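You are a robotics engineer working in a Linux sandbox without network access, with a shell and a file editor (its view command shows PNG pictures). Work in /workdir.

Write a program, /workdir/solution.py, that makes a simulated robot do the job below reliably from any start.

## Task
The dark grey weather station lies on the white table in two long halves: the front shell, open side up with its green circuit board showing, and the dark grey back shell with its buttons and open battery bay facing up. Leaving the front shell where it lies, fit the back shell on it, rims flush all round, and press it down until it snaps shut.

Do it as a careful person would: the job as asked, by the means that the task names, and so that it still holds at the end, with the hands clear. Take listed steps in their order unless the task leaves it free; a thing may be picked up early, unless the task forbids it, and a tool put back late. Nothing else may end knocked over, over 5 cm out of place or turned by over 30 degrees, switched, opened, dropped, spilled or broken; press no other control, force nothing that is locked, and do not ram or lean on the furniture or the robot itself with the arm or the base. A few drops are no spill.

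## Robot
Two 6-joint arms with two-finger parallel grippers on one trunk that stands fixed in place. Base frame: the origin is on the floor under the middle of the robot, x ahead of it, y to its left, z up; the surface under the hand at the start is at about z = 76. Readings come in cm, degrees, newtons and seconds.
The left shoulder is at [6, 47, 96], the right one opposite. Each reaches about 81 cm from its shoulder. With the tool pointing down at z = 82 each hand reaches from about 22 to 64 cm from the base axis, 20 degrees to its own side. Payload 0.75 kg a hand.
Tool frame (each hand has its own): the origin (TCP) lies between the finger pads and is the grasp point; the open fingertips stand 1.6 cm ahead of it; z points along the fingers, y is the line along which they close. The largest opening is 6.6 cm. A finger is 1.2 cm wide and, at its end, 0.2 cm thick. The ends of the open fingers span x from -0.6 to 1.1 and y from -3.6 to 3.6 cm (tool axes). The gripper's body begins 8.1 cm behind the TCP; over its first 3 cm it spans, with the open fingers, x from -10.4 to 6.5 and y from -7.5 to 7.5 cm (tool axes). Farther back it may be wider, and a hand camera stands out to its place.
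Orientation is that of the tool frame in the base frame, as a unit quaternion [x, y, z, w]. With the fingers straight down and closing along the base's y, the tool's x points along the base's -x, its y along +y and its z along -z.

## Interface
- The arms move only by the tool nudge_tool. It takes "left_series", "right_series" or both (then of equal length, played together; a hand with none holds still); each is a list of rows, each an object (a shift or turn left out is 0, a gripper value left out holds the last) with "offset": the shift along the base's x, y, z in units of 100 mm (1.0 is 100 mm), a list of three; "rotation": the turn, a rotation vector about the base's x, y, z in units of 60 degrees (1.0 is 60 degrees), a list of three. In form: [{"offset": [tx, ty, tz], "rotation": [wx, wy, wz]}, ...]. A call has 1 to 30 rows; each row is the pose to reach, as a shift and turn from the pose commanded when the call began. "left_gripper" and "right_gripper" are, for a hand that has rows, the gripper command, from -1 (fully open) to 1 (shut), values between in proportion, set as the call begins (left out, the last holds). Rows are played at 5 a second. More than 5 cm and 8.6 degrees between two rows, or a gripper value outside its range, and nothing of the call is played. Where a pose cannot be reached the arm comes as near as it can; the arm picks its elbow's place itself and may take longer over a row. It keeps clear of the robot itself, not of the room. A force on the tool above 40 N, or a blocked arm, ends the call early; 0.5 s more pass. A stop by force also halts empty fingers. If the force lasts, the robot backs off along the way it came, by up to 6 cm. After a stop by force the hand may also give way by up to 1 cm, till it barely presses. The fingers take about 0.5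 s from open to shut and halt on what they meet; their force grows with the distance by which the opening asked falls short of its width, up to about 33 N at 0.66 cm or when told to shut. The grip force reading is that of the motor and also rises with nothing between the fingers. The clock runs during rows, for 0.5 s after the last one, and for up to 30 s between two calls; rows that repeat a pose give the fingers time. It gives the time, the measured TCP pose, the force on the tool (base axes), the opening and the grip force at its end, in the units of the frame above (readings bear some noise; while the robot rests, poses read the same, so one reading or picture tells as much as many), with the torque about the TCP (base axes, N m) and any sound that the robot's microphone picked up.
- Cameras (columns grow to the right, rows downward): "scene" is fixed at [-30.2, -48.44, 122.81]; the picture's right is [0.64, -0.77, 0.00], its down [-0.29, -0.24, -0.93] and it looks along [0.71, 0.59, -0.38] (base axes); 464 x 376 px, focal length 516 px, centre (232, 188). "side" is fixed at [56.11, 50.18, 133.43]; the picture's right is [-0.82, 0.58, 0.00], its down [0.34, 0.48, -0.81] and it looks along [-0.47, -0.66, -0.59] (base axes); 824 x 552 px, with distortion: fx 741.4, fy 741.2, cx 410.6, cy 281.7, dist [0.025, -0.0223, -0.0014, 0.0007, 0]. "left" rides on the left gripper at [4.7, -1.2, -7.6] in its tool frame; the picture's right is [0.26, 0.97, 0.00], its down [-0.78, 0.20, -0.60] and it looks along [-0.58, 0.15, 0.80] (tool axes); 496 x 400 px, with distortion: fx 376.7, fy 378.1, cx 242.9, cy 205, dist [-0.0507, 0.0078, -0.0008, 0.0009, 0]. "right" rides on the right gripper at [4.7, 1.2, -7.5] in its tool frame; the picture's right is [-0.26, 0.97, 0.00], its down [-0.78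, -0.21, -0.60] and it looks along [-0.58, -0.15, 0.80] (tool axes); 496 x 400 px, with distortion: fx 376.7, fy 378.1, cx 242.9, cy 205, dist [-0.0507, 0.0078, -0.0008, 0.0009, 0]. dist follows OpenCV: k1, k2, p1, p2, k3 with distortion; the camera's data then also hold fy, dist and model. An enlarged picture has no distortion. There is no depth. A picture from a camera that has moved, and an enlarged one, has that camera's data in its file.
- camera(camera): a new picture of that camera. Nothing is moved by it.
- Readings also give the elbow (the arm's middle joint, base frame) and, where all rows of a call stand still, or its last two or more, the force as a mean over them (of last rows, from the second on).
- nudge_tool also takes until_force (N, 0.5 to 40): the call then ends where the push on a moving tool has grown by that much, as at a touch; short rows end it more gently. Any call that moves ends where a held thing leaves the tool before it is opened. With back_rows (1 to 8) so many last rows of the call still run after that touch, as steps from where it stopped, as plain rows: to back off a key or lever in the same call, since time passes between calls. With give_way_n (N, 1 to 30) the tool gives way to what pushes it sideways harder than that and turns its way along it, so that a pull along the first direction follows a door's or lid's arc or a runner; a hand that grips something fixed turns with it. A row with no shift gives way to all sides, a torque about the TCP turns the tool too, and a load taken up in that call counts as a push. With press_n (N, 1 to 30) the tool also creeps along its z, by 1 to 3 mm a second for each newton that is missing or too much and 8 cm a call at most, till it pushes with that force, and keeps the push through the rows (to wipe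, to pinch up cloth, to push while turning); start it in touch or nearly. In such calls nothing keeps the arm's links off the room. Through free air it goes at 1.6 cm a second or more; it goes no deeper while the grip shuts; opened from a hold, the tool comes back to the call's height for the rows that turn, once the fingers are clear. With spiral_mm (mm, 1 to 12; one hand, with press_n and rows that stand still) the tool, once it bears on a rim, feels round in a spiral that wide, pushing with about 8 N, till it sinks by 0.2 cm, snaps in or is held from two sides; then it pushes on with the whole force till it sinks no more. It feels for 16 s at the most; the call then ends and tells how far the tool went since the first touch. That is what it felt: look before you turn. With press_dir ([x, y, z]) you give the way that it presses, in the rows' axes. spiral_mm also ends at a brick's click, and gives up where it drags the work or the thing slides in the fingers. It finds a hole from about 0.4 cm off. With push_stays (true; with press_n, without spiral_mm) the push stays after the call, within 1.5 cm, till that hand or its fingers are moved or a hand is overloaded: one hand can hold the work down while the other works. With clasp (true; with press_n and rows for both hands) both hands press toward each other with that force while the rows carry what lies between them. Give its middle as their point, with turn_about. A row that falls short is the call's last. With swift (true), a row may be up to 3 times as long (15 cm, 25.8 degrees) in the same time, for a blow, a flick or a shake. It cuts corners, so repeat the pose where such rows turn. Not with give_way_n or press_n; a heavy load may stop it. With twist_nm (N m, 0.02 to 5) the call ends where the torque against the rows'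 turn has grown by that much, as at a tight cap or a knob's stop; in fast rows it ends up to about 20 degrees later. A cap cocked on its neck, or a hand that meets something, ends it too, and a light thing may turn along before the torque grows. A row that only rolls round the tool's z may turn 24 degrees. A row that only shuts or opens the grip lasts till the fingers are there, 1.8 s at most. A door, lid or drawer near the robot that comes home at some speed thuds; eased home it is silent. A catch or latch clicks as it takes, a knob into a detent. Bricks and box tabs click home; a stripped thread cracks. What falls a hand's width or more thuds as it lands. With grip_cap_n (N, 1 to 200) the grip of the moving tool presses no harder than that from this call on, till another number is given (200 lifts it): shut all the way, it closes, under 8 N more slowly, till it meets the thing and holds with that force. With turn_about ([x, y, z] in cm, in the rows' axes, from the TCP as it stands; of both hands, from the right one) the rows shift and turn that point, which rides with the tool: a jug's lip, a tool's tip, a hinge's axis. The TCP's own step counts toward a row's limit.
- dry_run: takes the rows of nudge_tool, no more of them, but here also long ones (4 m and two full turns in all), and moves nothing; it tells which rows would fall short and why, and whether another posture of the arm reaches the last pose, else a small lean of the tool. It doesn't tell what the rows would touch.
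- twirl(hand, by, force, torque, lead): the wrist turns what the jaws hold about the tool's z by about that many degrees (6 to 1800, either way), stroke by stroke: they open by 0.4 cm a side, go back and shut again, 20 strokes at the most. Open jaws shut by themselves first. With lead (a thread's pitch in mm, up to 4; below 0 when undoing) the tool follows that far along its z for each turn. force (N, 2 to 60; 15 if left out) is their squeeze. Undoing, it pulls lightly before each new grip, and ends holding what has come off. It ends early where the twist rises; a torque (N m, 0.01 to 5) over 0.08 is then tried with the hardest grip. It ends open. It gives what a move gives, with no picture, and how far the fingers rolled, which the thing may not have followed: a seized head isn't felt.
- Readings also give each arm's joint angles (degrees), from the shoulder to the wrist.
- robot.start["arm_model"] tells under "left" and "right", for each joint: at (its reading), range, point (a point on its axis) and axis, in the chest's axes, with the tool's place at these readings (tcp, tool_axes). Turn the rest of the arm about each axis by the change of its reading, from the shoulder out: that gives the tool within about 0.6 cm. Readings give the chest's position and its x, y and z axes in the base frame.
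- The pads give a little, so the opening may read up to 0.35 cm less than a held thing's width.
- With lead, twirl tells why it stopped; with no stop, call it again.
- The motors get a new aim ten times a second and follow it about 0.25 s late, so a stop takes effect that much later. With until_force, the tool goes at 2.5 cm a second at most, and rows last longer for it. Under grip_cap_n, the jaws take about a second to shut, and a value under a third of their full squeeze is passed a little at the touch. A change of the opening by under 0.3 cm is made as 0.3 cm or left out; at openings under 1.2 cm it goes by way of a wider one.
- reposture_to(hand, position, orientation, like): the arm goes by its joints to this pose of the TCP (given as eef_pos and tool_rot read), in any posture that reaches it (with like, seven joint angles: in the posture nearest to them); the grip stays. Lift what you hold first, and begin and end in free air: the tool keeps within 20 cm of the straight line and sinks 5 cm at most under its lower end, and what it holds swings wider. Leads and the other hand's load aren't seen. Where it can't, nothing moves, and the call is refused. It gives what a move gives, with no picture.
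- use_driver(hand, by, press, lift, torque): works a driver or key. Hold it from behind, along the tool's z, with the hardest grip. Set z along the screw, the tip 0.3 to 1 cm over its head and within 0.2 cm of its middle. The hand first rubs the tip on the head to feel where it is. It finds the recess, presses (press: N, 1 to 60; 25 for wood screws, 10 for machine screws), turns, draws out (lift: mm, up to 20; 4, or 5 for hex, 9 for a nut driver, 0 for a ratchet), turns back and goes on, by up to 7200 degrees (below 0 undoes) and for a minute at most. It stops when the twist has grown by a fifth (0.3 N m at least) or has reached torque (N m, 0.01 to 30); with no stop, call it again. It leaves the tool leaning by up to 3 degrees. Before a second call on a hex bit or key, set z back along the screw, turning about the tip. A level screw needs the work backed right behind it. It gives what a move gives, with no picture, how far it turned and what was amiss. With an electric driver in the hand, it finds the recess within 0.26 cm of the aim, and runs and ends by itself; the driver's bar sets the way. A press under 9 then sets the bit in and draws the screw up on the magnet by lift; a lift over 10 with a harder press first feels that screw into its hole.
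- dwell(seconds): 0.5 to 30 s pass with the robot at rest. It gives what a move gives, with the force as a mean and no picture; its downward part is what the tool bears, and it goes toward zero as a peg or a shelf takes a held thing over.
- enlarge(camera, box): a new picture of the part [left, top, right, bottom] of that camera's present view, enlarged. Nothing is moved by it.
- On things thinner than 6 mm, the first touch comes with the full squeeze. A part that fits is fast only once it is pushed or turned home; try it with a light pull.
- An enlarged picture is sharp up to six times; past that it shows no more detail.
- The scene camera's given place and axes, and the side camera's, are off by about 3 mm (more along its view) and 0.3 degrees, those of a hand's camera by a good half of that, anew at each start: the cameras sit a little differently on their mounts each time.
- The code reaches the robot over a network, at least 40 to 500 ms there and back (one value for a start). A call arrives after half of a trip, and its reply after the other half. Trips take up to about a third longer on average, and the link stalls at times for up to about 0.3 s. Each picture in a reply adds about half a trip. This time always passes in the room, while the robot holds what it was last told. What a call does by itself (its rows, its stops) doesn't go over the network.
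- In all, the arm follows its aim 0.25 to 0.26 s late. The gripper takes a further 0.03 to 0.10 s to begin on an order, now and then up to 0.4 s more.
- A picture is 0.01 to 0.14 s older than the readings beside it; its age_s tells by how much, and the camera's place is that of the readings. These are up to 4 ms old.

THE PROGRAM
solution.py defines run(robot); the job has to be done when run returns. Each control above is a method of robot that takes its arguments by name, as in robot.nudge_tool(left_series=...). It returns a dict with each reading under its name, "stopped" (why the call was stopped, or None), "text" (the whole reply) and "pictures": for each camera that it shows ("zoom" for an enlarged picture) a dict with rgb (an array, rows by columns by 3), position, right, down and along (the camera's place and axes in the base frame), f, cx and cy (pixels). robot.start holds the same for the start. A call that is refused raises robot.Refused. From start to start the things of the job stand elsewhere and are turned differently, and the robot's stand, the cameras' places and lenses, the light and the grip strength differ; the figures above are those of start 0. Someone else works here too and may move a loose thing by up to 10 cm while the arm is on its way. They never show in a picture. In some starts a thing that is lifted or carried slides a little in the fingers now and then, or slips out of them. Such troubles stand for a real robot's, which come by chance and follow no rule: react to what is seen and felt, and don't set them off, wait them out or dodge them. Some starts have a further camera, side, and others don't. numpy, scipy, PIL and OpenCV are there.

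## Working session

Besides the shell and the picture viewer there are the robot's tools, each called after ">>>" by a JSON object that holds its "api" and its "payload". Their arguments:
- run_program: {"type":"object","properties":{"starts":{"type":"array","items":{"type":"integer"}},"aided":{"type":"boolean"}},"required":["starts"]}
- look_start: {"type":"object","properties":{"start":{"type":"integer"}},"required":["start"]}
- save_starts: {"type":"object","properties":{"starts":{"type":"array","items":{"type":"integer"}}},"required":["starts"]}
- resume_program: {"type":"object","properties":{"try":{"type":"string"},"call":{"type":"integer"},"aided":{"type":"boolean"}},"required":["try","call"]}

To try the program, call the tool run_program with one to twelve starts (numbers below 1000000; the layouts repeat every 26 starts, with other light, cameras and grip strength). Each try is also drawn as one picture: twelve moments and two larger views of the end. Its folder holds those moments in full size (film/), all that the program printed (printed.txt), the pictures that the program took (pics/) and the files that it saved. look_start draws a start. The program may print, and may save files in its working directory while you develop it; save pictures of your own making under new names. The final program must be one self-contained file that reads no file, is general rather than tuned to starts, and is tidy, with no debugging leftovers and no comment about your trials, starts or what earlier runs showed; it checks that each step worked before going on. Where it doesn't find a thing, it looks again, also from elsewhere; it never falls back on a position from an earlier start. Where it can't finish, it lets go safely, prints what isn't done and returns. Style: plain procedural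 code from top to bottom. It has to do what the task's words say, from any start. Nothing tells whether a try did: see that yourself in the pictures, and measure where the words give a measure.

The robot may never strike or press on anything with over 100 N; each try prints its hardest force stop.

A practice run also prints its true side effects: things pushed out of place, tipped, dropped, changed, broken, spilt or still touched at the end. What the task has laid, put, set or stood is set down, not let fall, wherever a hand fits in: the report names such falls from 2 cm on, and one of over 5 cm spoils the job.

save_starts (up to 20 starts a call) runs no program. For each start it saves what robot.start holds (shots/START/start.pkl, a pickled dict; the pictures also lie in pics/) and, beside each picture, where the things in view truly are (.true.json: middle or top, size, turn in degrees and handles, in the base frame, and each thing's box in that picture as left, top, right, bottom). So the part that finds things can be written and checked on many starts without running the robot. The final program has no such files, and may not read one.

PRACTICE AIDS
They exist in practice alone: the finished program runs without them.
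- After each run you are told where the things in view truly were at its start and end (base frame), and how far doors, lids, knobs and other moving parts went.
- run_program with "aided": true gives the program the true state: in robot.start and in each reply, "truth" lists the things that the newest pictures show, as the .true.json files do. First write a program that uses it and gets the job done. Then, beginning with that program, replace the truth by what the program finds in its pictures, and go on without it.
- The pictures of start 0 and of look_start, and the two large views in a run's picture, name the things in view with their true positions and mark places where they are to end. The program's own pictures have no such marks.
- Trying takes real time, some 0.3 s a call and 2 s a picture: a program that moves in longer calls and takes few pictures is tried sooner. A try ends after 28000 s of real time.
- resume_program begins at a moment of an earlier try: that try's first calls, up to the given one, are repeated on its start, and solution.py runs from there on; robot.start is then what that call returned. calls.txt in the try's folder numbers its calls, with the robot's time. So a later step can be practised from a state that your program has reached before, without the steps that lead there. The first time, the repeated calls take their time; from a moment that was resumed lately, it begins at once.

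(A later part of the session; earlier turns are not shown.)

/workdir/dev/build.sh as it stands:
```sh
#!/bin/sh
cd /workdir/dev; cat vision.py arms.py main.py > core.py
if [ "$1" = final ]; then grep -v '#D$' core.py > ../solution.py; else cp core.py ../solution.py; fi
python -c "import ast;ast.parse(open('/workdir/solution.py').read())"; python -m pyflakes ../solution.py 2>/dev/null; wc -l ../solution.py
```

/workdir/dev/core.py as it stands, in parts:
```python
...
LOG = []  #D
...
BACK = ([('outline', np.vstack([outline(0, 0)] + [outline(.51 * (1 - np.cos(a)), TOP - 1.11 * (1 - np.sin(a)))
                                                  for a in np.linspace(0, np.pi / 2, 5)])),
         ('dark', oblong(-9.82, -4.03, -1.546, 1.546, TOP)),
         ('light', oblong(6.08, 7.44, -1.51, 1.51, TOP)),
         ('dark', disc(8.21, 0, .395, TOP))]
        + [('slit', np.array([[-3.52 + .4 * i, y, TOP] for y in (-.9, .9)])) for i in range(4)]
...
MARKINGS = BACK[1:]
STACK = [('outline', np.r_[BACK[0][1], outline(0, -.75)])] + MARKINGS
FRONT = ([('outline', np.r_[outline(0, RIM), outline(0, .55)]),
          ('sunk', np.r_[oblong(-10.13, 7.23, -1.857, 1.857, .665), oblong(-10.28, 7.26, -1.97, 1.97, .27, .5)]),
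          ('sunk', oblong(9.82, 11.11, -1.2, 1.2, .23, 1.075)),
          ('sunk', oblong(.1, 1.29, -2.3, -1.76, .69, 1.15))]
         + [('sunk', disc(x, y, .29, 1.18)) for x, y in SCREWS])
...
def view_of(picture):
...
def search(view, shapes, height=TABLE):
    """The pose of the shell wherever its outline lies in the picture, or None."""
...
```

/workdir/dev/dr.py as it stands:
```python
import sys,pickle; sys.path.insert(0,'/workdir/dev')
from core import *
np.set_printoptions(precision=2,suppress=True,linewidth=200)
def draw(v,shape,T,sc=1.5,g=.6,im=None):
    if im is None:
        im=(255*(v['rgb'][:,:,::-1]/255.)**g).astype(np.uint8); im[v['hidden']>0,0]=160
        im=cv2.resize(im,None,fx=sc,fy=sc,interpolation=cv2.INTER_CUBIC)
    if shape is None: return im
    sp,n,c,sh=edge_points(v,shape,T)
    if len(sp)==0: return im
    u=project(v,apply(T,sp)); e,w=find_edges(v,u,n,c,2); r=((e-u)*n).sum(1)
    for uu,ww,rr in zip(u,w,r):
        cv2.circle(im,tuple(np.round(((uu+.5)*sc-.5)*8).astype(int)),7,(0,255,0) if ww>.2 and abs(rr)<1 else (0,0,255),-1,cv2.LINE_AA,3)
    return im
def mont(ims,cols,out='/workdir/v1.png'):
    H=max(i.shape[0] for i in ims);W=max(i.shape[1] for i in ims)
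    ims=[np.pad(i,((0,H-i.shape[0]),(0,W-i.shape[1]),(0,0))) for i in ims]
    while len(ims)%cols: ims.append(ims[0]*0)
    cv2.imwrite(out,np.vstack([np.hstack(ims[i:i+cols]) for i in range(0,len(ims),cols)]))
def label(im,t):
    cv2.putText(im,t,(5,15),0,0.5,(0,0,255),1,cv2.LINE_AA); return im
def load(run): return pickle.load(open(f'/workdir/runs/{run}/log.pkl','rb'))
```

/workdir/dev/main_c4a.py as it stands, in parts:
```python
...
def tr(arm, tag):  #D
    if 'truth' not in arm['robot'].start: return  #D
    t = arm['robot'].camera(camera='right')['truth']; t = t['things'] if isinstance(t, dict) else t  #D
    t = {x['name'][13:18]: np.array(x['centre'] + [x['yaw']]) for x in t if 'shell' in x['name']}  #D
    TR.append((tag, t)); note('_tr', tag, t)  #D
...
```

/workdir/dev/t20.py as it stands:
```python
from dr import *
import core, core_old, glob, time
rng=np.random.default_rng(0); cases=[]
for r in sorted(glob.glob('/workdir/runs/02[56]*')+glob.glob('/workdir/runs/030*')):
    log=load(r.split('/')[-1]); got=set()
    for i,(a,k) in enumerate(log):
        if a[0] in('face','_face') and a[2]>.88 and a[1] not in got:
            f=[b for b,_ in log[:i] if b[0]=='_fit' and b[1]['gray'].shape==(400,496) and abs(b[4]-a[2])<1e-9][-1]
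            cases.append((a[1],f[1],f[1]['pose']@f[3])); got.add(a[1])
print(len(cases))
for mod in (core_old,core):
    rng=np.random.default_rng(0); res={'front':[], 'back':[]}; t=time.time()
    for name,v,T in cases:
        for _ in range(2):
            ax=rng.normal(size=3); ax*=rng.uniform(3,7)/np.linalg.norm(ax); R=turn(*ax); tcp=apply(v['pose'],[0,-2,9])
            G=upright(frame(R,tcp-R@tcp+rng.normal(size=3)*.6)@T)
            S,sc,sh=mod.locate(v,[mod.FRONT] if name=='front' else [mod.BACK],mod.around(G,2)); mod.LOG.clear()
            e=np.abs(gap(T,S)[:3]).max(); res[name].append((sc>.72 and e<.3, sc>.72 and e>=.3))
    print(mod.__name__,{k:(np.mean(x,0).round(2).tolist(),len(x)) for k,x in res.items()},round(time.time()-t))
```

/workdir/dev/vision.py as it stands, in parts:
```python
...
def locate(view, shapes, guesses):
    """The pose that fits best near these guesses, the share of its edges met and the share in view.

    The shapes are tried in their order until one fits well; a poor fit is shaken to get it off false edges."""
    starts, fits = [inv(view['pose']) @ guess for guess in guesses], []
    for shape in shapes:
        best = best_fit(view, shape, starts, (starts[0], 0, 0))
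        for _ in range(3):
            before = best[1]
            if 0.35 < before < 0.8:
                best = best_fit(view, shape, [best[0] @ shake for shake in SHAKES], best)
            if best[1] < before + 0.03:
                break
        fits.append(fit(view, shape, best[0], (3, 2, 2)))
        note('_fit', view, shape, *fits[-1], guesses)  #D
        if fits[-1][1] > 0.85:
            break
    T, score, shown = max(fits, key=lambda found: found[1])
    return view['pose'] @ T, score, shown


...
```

```bash
cd /workdir/dev; sed -i 's/if 0.35 < before < 0.8:/if before > 0.35:/' vision.py; ./build.sh; sed -i 's/for mod in (core_old,core)/for mod in (core,)/; s/for _ in range(2):/for _ in range(6):/' t20.py; sed -i 's/^            e=np.abs\(.*\)$/            e=np.abs\1\n            if e>.3: print(name,round(sc,2),round(sh,2),gap(T,S),gap(T,G))/' t20.py; python t20.py; cat t13.py | head -30
```

```text
722 ../solution.py
36
back 0.42 1.0 [-0.13 -2.58  1.25 -0.4   2.89 -0.18] [ 1.5  -1.12  2.7   2.34 -1.    1.93]
front 0.31 0.98 [  5.58  -0.4    1.39  -1.29 -11.67   3.59] [ 3.58 -0.41 -1.16  1.68  0.66 -5.78]
front 0.41 1.0 [ -1.2    3.36  -7.93  14.41 -12.84  -3.18] [-3.71 -0.28 -0.68  1.14  0.34  2.79]
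back 0.43 1.0 [-0.15 -2.68  1.02 -0.51  3.13 -0.01] [ 1.06 -1.11  2.43 -2.04 -0.63  4.97]
front 0.3 0.98 [ 5.41 -1.33  2.29 -2.43 -7.9   3.31] [ 3.68 -0.8   0.38  1.65  0.79 -0.42]
core {'front': ([0.97, 0.0], 108), 'back': ([0.98, 0.0], 108)} 27
from dr import *
import json,time
from rect import truth
def candidates(view, height, count=3):
    """Poses in which the shell's outline covers a dark patch with light table around it."""
    x, y = np.mgrid[10:80:.5, -60:60:.5]
    points = apply(inv(view['pose']), np.dstack([x, y, np.full(x.shape, height + 1)]))
    pixels = project(view, points)
    gray = sample(view['gray'], pixels, np.nan)
    gray[(points[..., 2] < 3) | (sample(view['hidden'], pixels) > 0)] = np.nan
    if np.isfinite(gray).sum() < 500:
        return []
    dark = np.nan_to_num(np.clip(3 - 5 * gray / np.nanpercentile(gray, 90), -1, 1)).astype(np.float32)
    angles, merit = range(0, 360, 6), []
    for angle in angles:
        corners = np.round(apply(frame(turn(z=angle)), outline(0, 0))[:, 1::-1] * 2 + 32).astype(np.int32)
        inside = cv2.fillConvexPoly(np.zeros((65, 65), np.float32), corners, 1)
        ring = cv2.dilate(inside, np.ones((11, 11))) - cv2.dilate(inside, np.ones((3, 3)))
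        merit.append(cv2.filter2D(dark, -1, inside / inside.sum() - ring / ring.sum(), borderType=cv2.BORDER_CONSTANT))
    merit, poses = np.array(merit), []
    for _ in range(count):
        k, i, j = np.unravel_index(merit.argmax(), merit.shape)
        if merit[k, i, j] > 0.6:
            poses += [frame(turn(z=angles[k] + flip), [x[i, j], y[i, j], height]) for flip in (0, 180)]
        merit[:, np.hypot(x - x[i, j], y - y[i, j]) < 8] = 0
    return poses
if __name__=='__main__':
  for s in range(26):
    st=pickle.load(open(f'/workdir/shots/{s}/start.pkl','rb')); out=[]; t0=time.time()
    for name,shape in (('front',FRONT),('back',BACK)):
```

```bash
cd /workdir/dev; cat > t21.py <<'E'
from dr import *
import core, json, time, glob, os
for s in sorted(int(os.path.basename(p)) for p in glob.glob('/workdir/shots/*')):
    if s<int(sys.argv[1]) or s>int(sys.argv[2]): continue
    st=pickle.load(open(f'/workdir/shots/{s}/start.pkl','rb')); out=[]; t0=time.time(); tr={}
    for f in glob.glob(f'/workdir/shots/{s}/pics/*.true.json'):
        for t in json.load(open(f))['things']:
            if 'shell' in t['name']: tr[t['name'][13:18].strip()]=t
    for name,shapes in (('front',[FRONT]),('back',[BACK,STACK,MARKINGS])):
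        for cam in ('scene','side'):
            if cam not in st['pictures']: continue
            core.LOG.clear(); T=search(view_of(st['pictures'][cam]),shapes); t=tr.get(name)
            fits=[(a[4],a[1]['pose']@a[3]) for a,k in core.LOG if a[0]=='_fit']
            def wrong(P): return np.hypot(*(P[:2,3]-t['centre'][:2]))>2.5 or abs((np.degrees(np.arctan2(P[1,0],P[0,0]))-t['yaw']+180)%360-180)>10
            w=max([sc for sc,P in fits if wrong(P)],default=0); g=max([sc for sc,P in fits if not wrong(P)],default=0)
            out.append(f"{name[0]}{cam[1]} {'None' if T is None else 'BAD' if wrong(T) else 'ok'} {g:.2f}/{w:.2f}")
    print(s,' | '.join(out),round(time.time()-t0,1))
E
python t21.py 0 12 > /tmp/a.txt & python t21.py 13 25 > /tmp/b.txt; wait; cat /tmp/a.txt /tmp/b.txt
```

```text
0 fc ok 0.90/0.56 | fi ok 0.94/0.52 | bc ok 0.86/0.60 | bi ok 0.99/0.49 10.9
1 fc ok 0.91/0.65 | fi ok 0.93/0.50 | bc ok 0.99/0.84 | bi ok 0.99/0.49 10.3
2 fc ok 0.86/0.60 | fi ok 0.84/0.61 | bc ok 0.94/0.87 | bi ok 0.94/0.54 10.5
3 fc ok 0.93/0.86 | fi ok 0.86/0.59 | bc ok 0.99/0.63 | bi ok 0.94/0.68 10.2
4 fc ok 0.95/0.84 | fi ok 0.84/0.63 | bc ok 0.99/0.56 | bi ok 0.97/0.56 9.8
5 fc ok 0.87/0.64 | fi ok 0.97/0.62 | bc ok 0.93/0.85 | bi ok 0.93/0.58 11.5
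6 fc ok 0.98/0.57 | fi ok 0.92/0.54 | bc ok 0.93/0.74 | bi ok 1.00/0.57 9.9
7 fc ok 0.93/0.58 | fi ok 0.81/0.62 | bc ok 0.99/0.80 | bi ok 0.97/0.56 9.1
8 fc ok 0.96/0.64 | fi ok 0.98/0.53 | bc ok 0.91/0.67 | bi ok 0.98/0.55 9.7
9 fc None 0.00/0.55 | fi ok 0.98/0.51 | bc ok 0.82/0.76 | bi ok 0.99/0.56 8.8
10 fc ok 0.91/0.68 | fi ok 0.83/0.63 | bc ok 0.88/0.80 | bi ok 0.93/0.54 10.8
11 fc ok 0.92/0.69 | fi ok 0.89/0.61 | bc ok 0.99/0.80 | bi ok 0.93/0.56 11.8
12 fc ok 0.90/0.87 | fi ok 0.99/0.56 | bc ok 0.98/0.65 | bi ok 1.00/0.56 8.4
13 fc ok 0.95/0.59 | fi ok 0.95/0.56 | bc ok 0.94/0.78 | bi ok 0.97/0.56 12.7
14 fc ok 0.93/0.77 | fi ok 0.91/0.68 | bc ok 0.96/0.69 | bi ok 0.94/0.58 12.5
15 fc ok 0.93/0.58 | fi ok 0.98/0.52 | bc ok 0.87/0.78 | bi ok 0.98/0.52 8.5
16 fc ok 0.91/0.62 | fi ok 0.97/0.56 | bc ok 0.92/0.80 | bi ok 0.98/0.56 10.3
17 fc ok 0.96/0.73 | fi ok 0.95/0.51 | bc ok 0.99/0.58 | bi ok 0.99/0.57 9.2
18 fc ok 0.93/0.62 | fi ok 0.97/0.53 | bc ok 0.99/0.76 | bi ok 1.00/0.56 11.6
19 fc ok 0.92/0.61 | fi ok 0.96/0.57 | bc ok 0.97/0.55 | bi ok 0.96/0.56 10.0
20 fc ok 0.92/0.52 | fi ok 0.98/0.51 | bc ok 0.92/0.54 | bi ok 0.99/0.54 8.2
21 fc ok 0.97/0.57 | fi ok 0.94/0.62 | bc ok 1.00/0.62 | bi ok 0.97/0.60 10.4
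22 fc ok 0.92/0.63 | fi ok 0.96/0.63 | bc ok 0.85/0.73 | bi ok 0.97/0.57 8.2
23 fc ok 0.95/0.64 | fi ok 0.98/0.45 | bc ok 0.99/0.57 | bi None 0.66/0.54 8.3
24 fc ok 0.95/0.62 | fi ok 0.96/0.56 | bc ok 0.89/0.77 | bi ok 0.99/0.57 11.5
25 fc ok 0.93/0.52 | fi ok 0.84/0.65 | bc ok 0.99/0.65 | bi ok 0.98/0.56 10.0
```

```bash
cd /workdir/dev; cat build.sh; wc -l vision.py arms.py main.py; cat vision.py
```

```text
#!/bin/sh
cd /workdir/dev; cat vision.py arms.py main.py > core.py
if [ "$1" = final ]; then grep -v '#D$' core.py > ../solution.py; else cp core.py ../solution.py; fi
python -c "import ast;ast.parse(open('/workdir/solution.py').read())"; python -m pyflakes ../solution.py 2>/dev/null; wc -l ../solution.py
  289 vision.py
  225 arms.py
  208 main.py
  722 total
import cv2
import numpy as np
from scipy.spatial.transform import Rotation
import pickle, time  #D

TABLE = 76.0
DOWN = np.diag([-1.0, 1.0, -1.0])
JOINTS = [0, 1, 3, 4, 5, 6]
SLACK = np.array([0.2, 1.2, 0.35, 0.2, 0.4, 0.3])
DETOUR = np.array([0.9, -3.4, -1.5, 1.3, 1.5, 1.3])
RIM = 1.19
SEAT = 1.30
TOP = 1.91
inv = np.linalg.inv
LOG = []  #D
def note(*a, **k):  #D
    LOG.append((a, k))  #D
    if a and isinstance(a[0], str) and not a[0].startswith('_'): print(*[np.round(x, 2).tolist() if isinstance(x, (np.ndarray, float)) else x for x in a])  #D
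def dump(): pickle.dump(LOG, open('log.pkl', 'wb'))  #D


class Setback(Exception):
    """A step did not work."""


# ---------------------------------------------------------------- geometry

def turn(x=0.0, y=0.0, z=0.0):
    return Rotation.from_rotvec([x, y, z], degrees=True).as_matrix()


def frame(R=np.eye(3), p=(0, 0, 0)):
    T = np.eye(4)
    T[:3, :3], T[:3, 3] = R, p
    return T


def apply(T, points):
    return np.asarray(points, float) @ T[:3, :3].T + T[:3, 3]


def gap(A, B):
    """Shift (cm) and turn (degrees) that lead from pose A to pose B."""
    return np.r_[B[:3, 3] - A[:3, 3], Rotation.from_matrix(B[:3, :3] @ A[:3, :3].T).as_rotvec(degrees=True)]


def moved(T, d):
    """Pose T after the shift and turn d."""
    return frame(turn(*d[3:]) @ T[:3, :3], T[:3, 3] + d[:3])


def raised(T, height):
    return frame(p=(0, 0, height)) @ T


def upright(T):
    return frame(turn(z=np.degrees(np.arctan2(T[1, 0], T[0, 0]))), T[:3, 3])


# ---------------------------------------------------------------- shapes

def oblong(x0, x1, y0, y1, *heights):
    return np.array([[x, y, z] for z in heights for x in (x0, x1) for y in (y0, y1)], float)


def disc(x, y, r, *heights):
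    return np.array([[x + r * np.cos(a), y + r * np.sin(a), z] for z in heights for a in np.arange(12) * np.pi / 6])


def outline(inset, z):
    a, b, t = np.radians([180, 157, 135, 114, 94]), np.radians([94, 70, 47, 24]), np.array([.8, .6, .4, .2, 0])
    half = np.r_[np.c_[-11.337 + .413 * np.cos(a), 2.495 + .413 * np.sin(a)],
                 np.c_[10.7 + .248 * np.cos(b), 3.97 + .248 * np.sin(b)],
                 np.c_[11.75 - .823 * t ** 2, 4.071 * t]]
    half = np.c_[half[:, 0] - inset * np.sign(half[:, 0]), half[:, 1] * (1 - inset / np.where(half[:, 0] < 0, 2.9, 4.2))]
    ring = np.r_[half, half[-2::-1] * [1, -1]]
    return np.c_[ring, np.full(len(ring), z)]


SCREWS = [(x, side * y) for x, y in ((-10.83, 2.18), (-2.21, 2.70), (9.22, 2.81)) for side in (-1, 1)]
BACK = ([('outline', np.vstack([outline(0, 0)] + [outline(.51 * (1 - np.cos(a)), TOP - 1.11 * (1 - np.sin(a)))
                                                  for a in np.linspace(0, np.pi / 2, 5)])),
         ('dark', oblong(-9.82, -4.03, -1.546, 1.546, TOP)),
         ('light', oblong(6.08, 7.44, -1.51, 1.51, TOP)),
         ('dark', disc(8.21, 0, .395, TOP))]
        + [('slit', np.array([[-3.52 + .4 * i, y, TOP] for y in (-.9, .9)])) for i in range(4)]
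        + [('slit', np.array([[-1.1 + .55 * i, y, TOP] for y in (-.55, .55)])) for i in range(6)]
        + [('dark', disc(x, y, .26, TOP)) for x, y in SCREWS]
        + [('light', disc(4.5, y, .425, 1.75, 1.82)) for y in (-1.8, -.6, .6, 1.8)])
MARKINGS = BACK[1:]
STACK = [('outline', np.r_[BACK[0][1], outline(0, -.75)])] + MARKINGS
FRONT = ([('outline', np.r_[outline(0, RIM), outline(0, .55)]),
          ('sunk', np.r_[oblong(-10.13, 7.23, -1.857, 1.857, .665), oblong(-10.28, 7.26, -1.97, 1.97, .27, .5)]),
          ('sunk', oblong(9.82, 11.11, -1.2, 1.2, .23, 1.075)),
          ('sunk', oblong(.1, 1.29, -2.3, -1.76, .69, 1.15))]
         + [('sunk', disc(x, y, .29, 1.18)) for x, y in SCREWS])
WAIST = [[-1.566, .38, -2.4], [1.606, 1.956, -2.4], [1.606, 0, -2.4]]
FINGERTIP = np.array(WAIST + [[-.168, 0, 1.557], [.827, 0, 1.557], [.827, .178, 1.557]])
KNUCKLE = np.array(WAIST + [[2.1, 1.5, -3.4], [2.1, 5, -3.4], [-2.2, 1, -6], [2.1, 1, -6], [2.1, 5, -6], [-2.2, 5, -6]])


def fingers(width, parts=(FINGERTIP, KNUCKLE)):
    return [('finger', (part + [0, width / 2, 0]) * [1, side, 1]) for part in parts for side in (1, -1)]


# ---------------------------------------------------------------- fitting a shape to a picture

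SHAKES = [frame(turn(*sign * np.array(angles)), sign * np.array(shift)) for sign in (1, -1) for angles, shift in
          (([0, 4, 0], [0, 0, .8]), ([0, 4, 0], [0, 0, -.8]), ([0, 0, 3], [0, .6, 0]), ([0, 0, 3], [0, -.6, 0]),
           ([0, 0, 0], [0, 0, 1.2]), ([0, 0, 0], [1, 0, 0]))]


def view_of(picture):
    axes = Rotation.from_matrix(np.array([picture['right'], picture['down'], picture['along']], float).T).as_matrix()
    gray = cv2.cvtColor(np.ascontiguousarray(picture['rgb']), cv2.COLOR_RGB2GRAY).astype(np.float32)
    return dict(pose=frame(axes, picture['position']), gray=cv2.GaussianBlur(gray, (0, 0), 0.7),
                hidden=np.zeros(gray.shape, np.uint8), dark=np.zeros(gray.shape, np.uint8),
                dist=np.array(picture.get('dist', np.zeros(5)), float),
                rgb=picture['rgb'],  #D
                focal=np.array([picture['f'], picture.get('fy', picture['f'])]),
                centre=np.array([picture['cx'], picture['cy']]) - 0.5)


def project(view, points):
    depth = np.maximum(points[..., 2], 0.5)
    x, y = points[..., 0] / depth, points[..., 1] / depth
    k1, k2, p1, p2, k3 = view['dist']
    r2 = np.minimum(x * x + y * y, 1.5)
    k = 1 + r2 * (k1 + r2 * (k2 + r2 * k3))
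    return np.stack([x * k + 2 * p1 * x * y + p2 * (r2 + 2 * x * x),
                     y * k + p1 * (r2 + 2 * y * y) + 2 * p2 * x * y], -1) * view['focal'] + view['centre']


def sample(image, pixels, outside=0):
    return cv2.remap(image, pixels.astype(np.float32), None, cv2.INTER_LINEAR, borderValue=outside)


def mark(view, layer, shape, T, margin):
    """Mark where a shape in pose T hides things ('hidden') or is a dark ground that shows no outline ('dark')."""
    for _, points in shape:
        pixels = project(view, apply(inv(view['pose']) @ T, points))
        hull = cv2.convexHull(np.clip(pixels, -5000, 5000).astype(np.int32))
        cv2.fillConvexPoly(view[layer], hull, 255)
        cv2.polylines(view[layer], [hull], True, 255, 2 * margin)


def edge_points(view, shape, T):
    """Points on the edges that the shape shows in pose T, their normals in the picture and their contrast."""
    eye, rows = inv(T)[:3, 3], []
    for kind, points in shape:
        pixels = project(view, apply(T, points))
        a = np.array([0]) if kind == 'slit' else cv2.convexHull(pixels.astype(np.float32), returnPoints=False).ravel()
        b = np.array([1]) if kind == 'slit' else np.roll(a, -1)
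        along = pixels[b] - pixels[a]
        length = np.hypot(*along.T) + 1e-9
        ends = np.r_[0, np.cumsum(length)]
        count = int(np.clip(ends[-1] / 4, 2, 400))
        at = (np.arange(count) + .5) * ends[-1] / count
        side = np.searchsorted(ends, at) - 1
        share = ((at - ends[side]) / length[side])[:, None]
        spots = points[a[side]] * (1 - share) + points[b[side]] * share
        normals = along[side, ::-1] * [1, -1] / length[side, None]
        row = np.c_[spots, normals, np.full(count, {'light': -1, 'sunk': -1, 'slit': 0}.get(kind, 1))]
        if kind == 'outline':
            row = row[sample(view['dark'], project(view, apply(T, spots))[None])[0] == 0]
        elif kind == 'finger':
            row = row[spots[:, 2] > -1.5]
        elif kind != 'sunk':
            row = row[eye[2] - spots[:, 2] > 0.2 * np.linalg.norm(eye - spots, axis=1)]
        else:
            x, y, _ = (spots + (RIM + .2 - spots[:, 2:]) / (eye[2] - spots[:, 2:]) * (eye - spots)).T
            row = row[(np.abs(y) < 3.4 + 0.062 * x) & (np.abs(x) < 11.4)]
        rows.append(row)
    rows = np.vstack(rows)
    if len(rows) == 0:
        return [], [], [], 0
    pixels = project(view, apply(T, rows[:, :3]))
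    inside = (pixels > 4).all(1) & (pixels < np.array(view['gray'].shape[::-1]) - 5).all(1)
    shown = inside & (sample(view['hidden'], pixels[None])[0] == 0)
    return rows[shown, :3], rows[shown, 3:5], rows[shown, 5:], shown.mean()


def find_edges(view, pixels, normals, contrast, reach):
    """The nearest fitting edge along each normal, and how clear it is."""
    steps = np.arange(-2 * reach - 2, 2 * reach + 3) / 2
    line = pixels[:, None] + steps[:, None] * normals[:, None]
    gray = sum(sample(view['gray'], line + k * normals[:, None, ::-1] * [1, -1], np.nan) for k in (-1, 0, 1)) / 3
    slope = np.nan_to_num(np.where(contrast == 0, gray[:, 4:] + gray[:, :-4] - 2 * gray[:, 2:-2],
                                   (gray[:, 3:-1] - gray[:, 1:-3]) * contrast))
    before, here, after, steps = slope[:, :-2], slope[:, 1:-1], slope[:, 2:], steps[3:-3]
    merit = (here >= after) * (here > before) * np.sqrt(np.maximum(here, 0)) * np.exp(-0.5 * (steps / reach) ** 2)
    best = np.arange(len(merit)), merit.argmax(1)
    shift = steps[best[1]] + 0.25 * (before - after)[best] / np.minimum((before - 2 * here + after)[best], -1e-6)
    weight = (merit[best] > 0) * np.clip((here[best] - 2) / 8, 0, 1)
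    return pixels + np.where(weight > 0, shift, 0)[:, None] * normals, weight


def fit(view, shape, T, reaches, freedom=(1, 1, 1, .05, .05, .05)):
    """Pull the pose T (camera axes) onto the picture's edges. Gives the pose, the share of edges met and the share in view."""
    for reach in reaches:
        spots, normals, contrast, shown = edge_points(view, shape, T)
        if len(spots) < 20:
            return T, 0.0, 0.0
        edges, weight = find_edges(view, project(view, apply(T, spots)), normals, contrast, reach)
        for tolerance, power in ((.5, 1), (.5, 1), (.2, 1), (.2, 2)):
            points, scaled = apply(T, spots), normals * view['focal']
            miss = ((edges - project(view, points)) * normals).sum(1)
            pull = np.c_[scaled, -(scaled * points[:, :2]).sum(1) / points[:, 2]] / points[:, 2:] @ T[:3, :3]
            J = np.c_[pull, np.cross(spots, pull)]
            trust = weight / (1 + (miss / (reach * tolerance)) ** 2) ** power
            d = np.linalg.solve(J.T * trust @ J + np.diag((reach / np.array(freedom)) ** 2), J.T @ (trust * miss))
            T = T @ frame(turn(*np.degrees(d[3:])), d[:3])
    miss = ((edges - project(view, apply(T, spots))) * normals).sum(1)
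    return T, np.mean((weight > 0.2) & (np.abs(miss) < 1)), shown


def around(T, spread):
    offsets = [(x, y, 0) for x in range(-spread, spread + 1) for y in range(-spread, spread + 1)]
    return [T @ frame(p=offset) for offset in sorted(offsets, key=np.linalg.norm)]


def best_fit(view, shape, starts, best):
    """The best of the fits from these starting poses (camera axes), if it beats the best so far."""
    for start in starts:
        if best[1] > 0.9:
            break
        scale = view['focal'][0] / max(start[2, 3], 5)
        found = fit(view, shape, start, [max(2, round(scale * cm)) for cm in (1.1, .8, .5, .3)] + [3, 2])
        if found[1] > best[1] and found[2] > 0.2:
            best = found
    return best


def locate(view, shapes, guesses):
    """The pose that fits best near these guesses, the share of its edges met and the share in view.

    The shapes are tried in their order until one fits well; a poor fit is shaken to get it off false edges."""
    starts, fits = [inv(view['pose']) @ guess for guess in guesses], []
    for shape in shapes:
        best = best_fit(view, shape, starts, (starts[0], 0, 0))
        for _ in range(3):
            before = best[1]
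            if before > 0.35:
                best = best_fit(view, shape, [best[0] @ shake for shake in SHAKES], best)
            if best[1] < before + 0.03:
                break
        fits.append(fit(view, shape, best[0], (3, 2, 2)))
        note('_fit', view, shape, *fits[-1], guesses)  #D
        if fits[-1][1] > 0.85:
            break
    T, score, shown = max(fits, key=lambda found: found[1])
    return view['pose'] @ T, score, shown


def dark_patches(view, height):
    """Poses at this height in which a shell's outline covers a dark patch with light table around it."""
    x, y = np.mgrid[10:80:.5, -60:60:.5]
    points = apply(inv(view['pose']), np.dstack([x, y, np.full(x.shape, height + 1)]))
    pixels = project(view, points)
    gray = sample(view['gray'], pixels, np.nan)
    gray[(points[..., 2] < 3) | (sample(view['hidden'], pixels) > 0)] = np.nan
    if np.isfinite(gray).sum() < 500:
        return []
    dark = np.nan_to_num(np.clip(3 - 5 * gray / np.nanpercentile(gray, 90), -1, 1)).astype(np.float32)
    angles, merit, poses = range(0, 360, 6), [], []
    for angle in angles:
        corners = np.round(apply(frame(turn(z=angle)), outline(0, 0))[:, 1::-1] * 2 + 32).astype(np.int32)
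        inside = cv2.fillConvexPoly(np.zeros((65, 65), np.float32), corners, 1)
        ring = cv2.dilate(inside, np.ones((11, 11))) - cv2.dilate(inside, np.ones((3, 3)))
        merit.append(cv2.filter2D(dark, -1, inside / inside.sum() - ring / ring.sum(), borderType=cv2.BORDER_CONSTANT))
    merit = np.array(merit)
    for _ in range(3):
        k, i, j = np.unravel_index(merit.argmax(), merit.shape)
        if merit[k, i, j] > 0.6:
            poses += [frame(turn(z=angles[k] + flip), [x[i, j], y[i, j], height]) for flip in (0, 180)]
        merit[:, np.hypot(x - x[i, j], y - y[i, j]) < 8] = 0
    return poses


def search(view, shapes, height=TABLE):
    """The pose of the shell wherever its outline lies in the picture, or None."""
    best, best_score = None, 0.76
    for guess in dark_patches(view, height):
        T, score, shown = locate(view, [shape for shape in shapes if shape is not MARKINGS], around(guess, 1))
        if score > best_score and shown > 0.35 and abs(T[2, 3] - height) < 4.5 and T[2, 2] > 0.95:
            best, best_score = T, score
    return best
```

```bash
cd /workdir/dev; cat arms.py
```

```text
# ---------------------------------------------------------------- moving the arms

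def reading(reply, hand):
    return frame(Rotation.from_quat(reply[hand + '_tool_rot']).as_matrix(), reply[hand + '_eef_pos'])


def new_arm(robot, hand):
    start, model = robot.start, robot.start['arm_model'][hand]
    chest = frame(np.array(start['chest axes']).T, start['chest position'])
    axes = np.array(model['axis'])[JOINTS] @ chest[:3, :3].T
    view = view_of(start['pictures'][hand])
    mount = inv(reading(start, hand)) @ view['pose']
    arm = dict(robot=robot, hand=hand, side=1 if hand == 'left' else -1,
               at=np.array(model['at'])[JOINTS], range=np.array(model['range'])[JOINTS],
               points=apply(chest, np.array(model['point'])[JOINTS]), axes=axes / np.linalg.norm(axes, axis=1)[:, None],
               tool=chest @ frame(Rotation.from_matrix(np.array(model['tool_axes']).T).as_matrix(), model['tcp']),
               aim=reading(start, hand), twist=np.eye(3), shift=np.zeros(3), lag=np.array([-SLACK, SLACK]) / 2,
               mount=mount, given_mount=mount, mount_score=0.8, aim_known=True, sounds='', hold=None)
    take_readings(arm, start)
    check_mount(arm, view)
    return arm


def take_readings(arm, reply):
    hand = arm['hand']
    arm.update(read=reading(reply, hand), joints=np.array(reply[hand + '_joint angles'])[JOINTS],
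               width=reply[hand + '_grip_width'], sounds=arm['sounds'] + str(reply.get('heard') or ''))


def forward(arm, joints):
    """Tool pose at these joint angles, and its change per degree of each joint."""
    T, points, axes = np.eye(4), [], []
    for point, axis, angle in zip(arm['points'], arm['axes'], joints - arm['at']):
        points.append(apply(T, point))
        axes.append(T[:3, :3] @ axis)
        R = turn(*axis * angle)
        T = T @ frame(R, point - R @ point)
    T = T @ arm['tool']
    return T, np.r_[np.radians(np.cross(axes, T[:3, 3] - np.array(points))).T, np.array(axes).T]


def solve(arm, T, near=None):
    """Joint angles for the tool pose T."""
    joints = arm['joints'] if near is None else near
    for _ in range(60):
        pose, J = forward(arm, joints)
        error = gap(pose, T)
        if np.abs(error).max() < 1e-3:
            return joints
        d = np.linalg.solve(J.T @ J + 1e-4 * np.eye(6), J.T @ error)
        joints = np.clip(joints + d * min(1, 15 / np.abs(d).max()), *arm['range'].T)
    raise Setback(f"a pose is out of the {arm['hand']} arm's reach")


def elbow_bend(arm, T):
    """How far the elbow is bent in the tool pose T; 0 if that is out of reach."""
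    try:
        return solve(arm, as_read(arm, T))[2]
    except Setback:
        return 0


def true_pose(arm):
    return frame(arm['twist'] @ arm['read'][:3, :3], arm['read'][:3, 3] + arm['shift'])


def as_read(arm, T):
    return frame(arm['twist'].T @ T[:3, :3], T[:3, 3] - arm['shift'])


def play(arm, poses, opening=None, **options):
    """Command these poses as rows, with the fingers that far open (cm)."""
    hand = arm['hand']
    if opening is not None:
        options[hand + '_gripper'] = 1 - opening / 3.3
    for first in range(0, len(poses), 30):
        part = poses[first:first + 30]
        rows = [dict(offset=(d[:3] / 10).tolist(), rotation=(d[3:] / 60).tolist())
                for d in (gap(arm['aim'], T) for T in part)]
        reply = arm['robot'].nudge_tool(**{hand + '_series': rows}, **options)
        take_readings(arm, reply)
        arm['aim'] = arm['read'].copy() if reply['stopped'] else part[-1]
        if reply['stopped'] or 'press_n' in options:
            arm['aim_known'] = False
        note('_play', hand, part, opening, {k: v for k, v in reply.items() if k != 'pictures'})  #D
        if reply.get('heard'): note('heard', hand, reply['heard'])  #D
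        if reply['stopped']:
            raise Setback(reply['stopped'])
    if arm['hold'] is not None and arm['width'] < 1:
        raise Setback('the back shell has slipped out of the fingers')


def glide(arm, T, pace=2.0, opening=None):
    """Bring the hand straight to T. Each joint's aim leads by the lag that it last showed in that direction."""
    d = gap(arm['read'], as_read(arm, T))
    count = int(np.ceil(max(np.linalg.norm(d[:3]) / pace, np.linalg.norm(d[3:]) / (2.2 * pace), 3)))
    path = [solve(arm, arm['read'])]
    for i in range(1, count + 1):
        path.append(solve(arm, moved(arm['read'], d * i / count), path[-1]))
    lead, aims = solve(arm, arm['aim']) - path[0], []
    for before, after in zip(path, path[1:]):
        way = np.sign(after - before) * (np.abs(after - before) > 0.06 / count)
        lead = np.where(way == 0, lead, np.where(way > 0, arm['lag'][1], arm['lag'][0]))
        aims += [after + lead] if aims else [before + lead, after + lead]
    play(arm, in_steps(arm['aim'], [forward(arm, joints)[0] for joints in aims + aims[-1:]]), opening)
    side = (way > 0).astype(int)
    likely_aim = solve(arm, arm['read']) + arm['lag'][side, range(6)]
    if arm['aim_known']:
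        arm['lag'] += (aims[-1] - likely_aim) * (way != 0) * np.where(side == np.array([[0], [1]]), 0.7, 0.4)
    else:
        arm['aim'], arm['aim_known'] = forward(arm, likely_aim)[0], True
    note('_glide', arm['hand'], d, arm['lag'].copy(), gap(true_pose(arm), T))  #D


def in_steps(start, poses, pace=3.5):
    """These poses, with more in between where a step would be too long."""
    steps = []
    for before, after in zip([start] + poses, poses):
        d = gap(before, after)
        count = int(np.ceil(max(np.linalg.norm(d[:3]) / pace, np.linalg.norm(d[3:]) / (2.2 * pace), 1)))
        steps += [moved(before, d * i / count) for i in range(1, count + 1)]
    return steps


def ease_in(arm, aim):
    """Come to these joint aims slowly from above, each joint always from the same side, so that its lag repeats."""
    shares = [.5, 1, 1, *np.linspace(.9, 0, 10), 0]
    play(arm, in_steps(arm['aim'], [forward(arm, aim + share * DETOUR)[0] for share in shares]))


def set_fingers(arm, opening):
    play(arm, [arm['aim']] * 5, opening)


def grip_pose(lean, x, y, z, back=0.0):
    """Tool pose leaning back from the x axis, with the fingertips' lower corner at x, y, z, drawn back by back."""
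    R = turn(y=-lean) @ DOWN
    return frame(R, [x, y, z] - R @ [0.827, 0, 1.557 + back])


# ---------------------------------------------------------------- looking with the hands

def check_mount(arm, view):
    """Take the camera's place on the hand from where the fingertips show."""
    T, score, _ = fit(view, fingers(arm['width'], [FINGERTIP]), inv(arm['mount']), (14, 10, 6, 4, 3, 2, 2),
                      freedom=(.3, .3, .3, 1e-5, 1e-5, 1e-5))
    note('_mount', arm['hand'], score, inv(T)[:3, 3])  #D
    if score > arm['mount_score']:
        arm['mount'], arm['mount_score'] = inv(T), score


def look(arm):
    reply = arm['robot'].camera(camera=arm['hand'])
    arm['sounds'] += str(reply.get('heard') or '')
    view = view_of(reply['pictures'][arm['hand']])
    hand = view['pose'] @ inv(arm['given_mount'])
    arm['read'][:3, :3], arm['shift'] = hand[:3, :3], hand[:3, 3] - arm['read'][:3, 3]
    if arm['width'] > 6.4 and arm['read'][2, 3] > TABLE + 9 and arm['mount_score'] < 0.9:
        check_mount(arm, view)
    view['pose'] = true_pose(arm) @ arm['mount']
    mark(view, 'hidden', fingers(arm['width']), true_pose(arm), 5)
    return view


def level(arm, T):
    """Take the tilt of a shell that lies flat as the hand's own error. Gives the shell's pose without it."""
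    fix = Rotation.align_vectors([[0, 0, 1]], [T[:3, 2]])[0].as_matrix()
    arm['twist'] = fix @ arm['twist']
    tcp = true_pose(arm)[:3, 3]
    return frame(fix, tcp - fix @ tcp) @ T


def seek(arm, shapes, name):
    """Search for a shell with the fixed cameras, then with the hand's camera from several places."""
    robot = arm['robot']
    for camera in sorted(set(robot.start['pictures']) - {'left', 'right'}):
        T = search(view_of(robot.camera(camera=camera)['pictures'][camera]), shapes)
        if T is not None:
            return T
    for x, y in ((38, 18), (38, 32), (50, 22), (42, 11), (30, 18)):
        glide(arm, frame(turn(y=15) @ DOWN, [x, y * arm['side'], TABLE + 27]), 2.5, opening=6.6)
        T = search(look(arm), shapes)
        if T is not None:
            return T
    raise Setback(f'the {name} shell is nowhere to be seen')


def face(arm, shapes, name, T, offset):
    """Take the hand to a viewpoint at this offset from a shell expected at T. Gives the pose that it sees there."""
    for _ in range(5):
        T = upright(seek(arm, shapes, name) if T is None else T)
        glide(arm, T @ offset, 2.5, opening=6.6)
        view = look(arm)
        seen, score, shown = locate(view, shapes, around(T, 2))
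        T = seen if score > 0.72 and shown > 0.5 else search(view, shapes)
        note('face' if score < .8 or _ else '_face', name, score, shown, T is not None and gap(offset, inv(T) @ true_pose(arm)))  #D
        if T is not None:
            T = level(arm, T)
            miss = gap(offset, inv(T) @ true_pose(arm))
            if np.linalg.norm(miss[:3]) < 2.5 and abs(miss[5]) < 6:
                return T
    raise Setback(f'the {name} shell cannot be made out from near by')


def approach(arm, shapes, T, offset, tolerance=(9, 9, 9), spread=1, **options):
    """Bring the hand to this offset from a shell at T, by sight and within tolerance. Gives the shell's pose.

    With no spread the shell has just been seen from near by, and a poor picture of it is passed over."""
    for count in range(6):
        glide(arm, T @ offset, **{'pace': 1.0, **options})
        seen, score, _ = locate(look(arm), shapes, around(T, spread))
        note('_near', score, gap(T, seen))  #D
        if score > 0.55 and np.linalg.norm(gap(T, seen)[:3]) < 1 + 2 * spread:
            T = level(arm, seen)
        elif spread:
            raise Setback('the shell is no longer where it was')
        miss = np.abs(gap(offset, inv(T) @ true_pose(arm))[:3])
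        if (miss < tolerance).all():
            break
    note(' near' if score < .7 or count > 2 else '_near2', count, score, gap(offset, inv(T) @ true_pose(arm)))  #D
    if (miss > 2 * np.array(tolerance)).any():
        raise Setback('the hand does not come to its place')
    return T
```

```bash
cd /workdir/dev; cat main.py
```

```text
# ---------------------------------------------------------------- the job

WATCH = frame(turn(z=180) @ DOWN, [15.7, 0, 20])
PINCH = np.array([-6.5, 0, 0.8])
ENDS = np.array([[-11.7, 0, 0], [11.7, 0, 0]])


def choose_grip(left, back, front):
    """A pinch of the battery bay's side wall with which the arm reaches both shells, not stretched if possible."""
    grips = [grip_pose(lean, -6.3, 2.38 * side, 0.55)
             for side, lean in ((1, 25), (1, 32), (-1, 25), (-1, 32), (1, 38), (-1, 38), (-1, 43), (-1, 48))]
    bends = [min(elbow_bend(left, back @ grip), elbow_bend(left, raised(front, RIM) @ grip), 38) for grip in grips]
    note('grip' if np.argmax(bends) else '_grip', int(np.argmax(bends)), max(bends))  #D
    if max(bends) < 15:
        raise Setback("the shells are out of the left arm's reach")
    return grips[int(np.argmax(bends))]


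def take_hold(left, back, front):
    """Pinch the back shell by the wall of its battery bay. Gives the pose in which it lies."""
    shapes = [BACK, STACK, MARKINGS]
    back = face(left, shapes, 'back', back, grip_pose(15, -14, 0, 0, 11))
    grip = choose_grip(left, back, front)
    back = approach(left, shapes, back, raised(grip, 4.5))
    back = approach(left, shapes, back, raised(grip, 2.2), (.4, .25, .5), opening=3.4)
    back = approach(left, shapes, back, grip, (.35, .3, .2), spread=0)
    set_fingers(left, 0)
    if not 1.2 < left['width'] < 2.2:
        raise Setback('the fingers have missed the wall of the battery bay')
    left['hold'] = inv(true_pose(left)) @ back
    return back


def droop(angle):
    """The held shell's move when its wide end sinks by this angle between the fingers."""
    return frame(turn(y=angle), PINCH - turn(y=angle) @ PINCH)


def see_held(left, right, front, expected, spread):
    """The held shell's pose in the front shell's axes as the right hand sees it, and that picture."""
    view = look(right)
    mark(view, 'hidden', fingers(left['width']), front @ expected @ inv(left['hold']), 4)
    mark(view, 'dark', FRONT[:1], front, 3)
    guesses = [T @ droop(angle) for angle in (0, 6, 12) for T in around(front @ expected, spread)]
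    seen, score, _ = locate(view, [BACK], guesses)
    note('held' if score < .8 else '_held', score, _, gap(expected, inv(front) @ seen))  #D
    if score < 0.65:
        seen = search(view, [BACK], guesses[0][2, 3])
    if seen is None:
        raise Setback('the held shell cannot be made out')
    sunk = gap(np.eye(4), inv(true_pose(left) @ left['hold']) @ seen)[4]
    note('sunk' if abs(sunk) > 3 else '_sunk', sunk)  #D
    if abs(sunk) > 3:
        left['hold'] = left['hold'] @ droop(sunk)
    if -left['hold'][2, 2] < np.cos(np.radians(52)):
        raise Setback('the back shell hangs too steeply in the fingers')
    return inv(front) @ seen, view


def hand_for(left, now, goal):
    """The left hand's pose that takes the held shell from now to goal, both in the front shell's axes."""
    return true_pose(left) @ left['hold'] @ inv(now) @ goal @ inv(left['hold'])


def carry(left, right, front):
    """Carry the shell low over the front shell, checking both on the way. Gives the front's pose and the shell's on it."""
    glide(left, raised(true_pose(left), 2.8), 0.6)
    now = inv(front) @ true_pose(left) @ left['hold']
    for x, spread in ((-19, 4), (-12, 2)):
        goal = frame(turn(y=-6), (x, 0, 3.7))
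        for _ in range(5):
            glide(left, hand_for(left, now, goal), 1.5)
            now, view = see_held(left, right, front, goal, spread)
            held = front @ now
            view['dark'][:] = 0
            mark(view, 'hidden', BACK[:1], held, 6)
            seen, score, _ = locate(view, [FRONT], around(front, 2))
            note('leg' if score < .85 or np.abs(gap(front, seen)[[0, 1, 2, 5]]).max() > .1 or np.abs(gap(goal, now)[:3]).max() > 4 else '_leg', x, gap(goal, now), 'front', score, _, gap(front, seen))  #D
            in_place = score > 0.7 and np.linalg.norm(gap(front, seen)[:3]) < 2.5
            front = seen if in_place else face(right, [FRONT], 'front', None, WATCH)
            now = inv(front) @ held
            miss = gap(goal, now)
            if np.linalg.norm(miss[:2]) < spread and miss[2] > -1 and miss[4] < 4:
                break
        else:
            raise Setback('the back shell cannot be brought up to the front shell')
    goal = frame(turn(y=-3), (0, 0, RIM + 2))
    glide(left, hand_for(left, now, goal), 1.0)
    return front, see_held(left, right, front, goal, 2)[0]


def lay_on(left, right, front, now):
    """Line the shell up over the front shell by repeating one slow approach, lower it onto the rim and let go."""
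    lags, likely_lag = [], left['lag'][(DETOUR < 0).astype(int), range(6)]
    for count in range(20):
        goal = frame(p=(0.05, 0, SEAT + (1.3 if count == 0 else 0.65)))
        goal = moved(goal, np.array(FORCE[0] if FORCE else [0] * 6))  #D
        aim = solve(left, as_read(left, hand_for(left, now, goal))) + (np.mean(lags[-4:], 0) if lags else likely_lag)
        ease_in(left, aim)
        lags.append(aim - solve(left, left['read']))
        now = see_held(left, right, front, goal, 1)[0]
        miss = np.abs(apply(now, ENDS) - apply(goal, ENDS))
        note('_cycle', count, gap(goal, now), miss)  #D
        if count > 0 and (miss < np.array([.045, .04, .2]) + 0.005 * count).all():
            break
    else:
        raise Setback('the shells cannot be lined up')
    down = raised(now, SEAT + 0.15 - now[2, 3])
    way = solve(left, as_read(left, hand_for(left, now, down))) - solve(left, left['read'])
    play(left, [forward(left, aim + share * way)[0] for share in [*np.linspace(.1, 1, 10), 1]])
    note('down', count, gap(frame(p=(0, 0, SEAT)), see_held(left, right, front, down, 0)[0])); FORCE[:1] = []  #D
    withdraw(left)


def withdraw(left):
    """Open the fingers, rise and go aside."""
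    left['hold'] = None
    if left['width'] < 3:
        set_fingers(left, 3.4)
    glide(left, raised(true_pose(left), 4), 0.8)
    T = true_pose(left)
    glide(left, frame(T[:3, :3], [T[0, 3], max(T[1, 3], 30), TABLE + 18]), 2.5, opening=6.6)


def check_laid(right, front):
    """Make sure that the back shell has come to lie on the front shell's rim. Gives its pose."""
    view = look(right)
    mark(view, 'dark', FRONT[:1], front, 3)
    seat = raised(front, SEAT)
    back, score, _ = locate(view, [BACK], around(seat, 1))
    note('laid', score, gap(np.eye(4), inv(seat) @ back))  #D
    if score < 0.6 or np.abs(apply(inv(seat) @ back, ENDS) - ENDS).max() > 0.35:
        raise Setback("the back shell does not lie flush on the front shell")
    return back


def press(right, back):
    """Press on the middle of the back shell, clear of its buttons, a little harder each time until it snaps."""
    touch = upright(back) @ frame(turn(z=180) @ DOWN, [0.4, 0, TOP + 1.56])
    glide(right, raised(touch, 3), 2.0, opening=0)
    glide(right, raised(touch, 0.3), 0.8)
    outward = touch[:2, 3] - right['points'][0, :2]
    way = np.r_[-0.2 * outward / np.linalg.norm(outward), -1]
    note('_touch', gap(touch, true_pose(right))[:3])  #D
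    for newtons in (12, 18, 23, 27):
        play(right, [right['aim']] * 15, press_n=newtons, press_dir=(way / np.linalg.norm(way)).tolist())
        note('press' if 'snap' in right['sounds'] or newtons == 27 else '_press', newtons, gap(touch, true_pose(right))[:3])  #D
        if 'snap' in right['sounds']:
            break
    glide(right, frame(p=-9 * way) @ true_pose(right), 1.0)
    if 'snap' not in right['sounds']:
        raise Setback('the shells have not snapped under the press')


def set_down(left, spot):
    """Level the held shell and put it back where it was taken from."""
    held = true_pose(left) @ left['hold']
    if np.linalg.norm(gap(held, spot)[:2]) > 3:
        for T in (upright(held), spot):
            glide(left, frame(T[:3, :3] @ turn(y=-4), [*T[:2, 3], TABLE + 4]) @ inv(left['hold']), 1.2)
    glide(left, raised(spot, -0.2) @ inv(left['hold']), 0.5)


def stand_back(right, front):
    """Lift the right hand off the shells and take it back to its viewpoint."""
    if true_pose(right)[2, 3] < TABLE + 10:
        glide(right, raised(true_pose(right), 6), 1.0)
    if front is not None:
        glide(right, front @ WATCH, 2.5, opening=6.6)


def attempt(step, arm, *arguments):
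    """Do a step that makes things safe; its failure must not keep the next one from being done."""
    try:
        step(arm, *arguments)
    except (Setback, arm['robot'].Refused) as trouble:
        print('Setback:', trouble)


FORCE = []  #D
def run(robot):
    try: job(robot)  #D
    finally: dump()  #D
def job(robot):  #D
    left, right = new_arm(robot, 'left'), new_arm(robot, 'right')
    front = back = None
    for _ in range(8):
        try:
            if back is None or np.linalg.norm(gap(back, front)[:2]) > 24:
                front = face(right, [FRONT], 'front', front, WATCH)
            back = take_hold(left, back, front)
            front, now = carry(left, right, front)
            lay_on(left, right, front, now)
            back = raised(front, SEAT)
            press(right, check_laid(right, front))
        except (Setback, robot.Refused) as trouble:
            print('Setback:', trouble)
            if left['hold'] is not None:
                if left['width'] > 1:
                    attempt(set_down, left, back)
                back = true_pose(left) @ left['hold']
                back[2, 3] = TABLE + 0.5
            attempt(withdraw, left)
            attempt(stand_back, right, front)
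        if 'snap' in left['sounds'] + right['sounds']:
            print('The back shell has snapped shut on the front shell.')
            return
    print('Not done: the back shell has not snapped shut on the front shell.')
```

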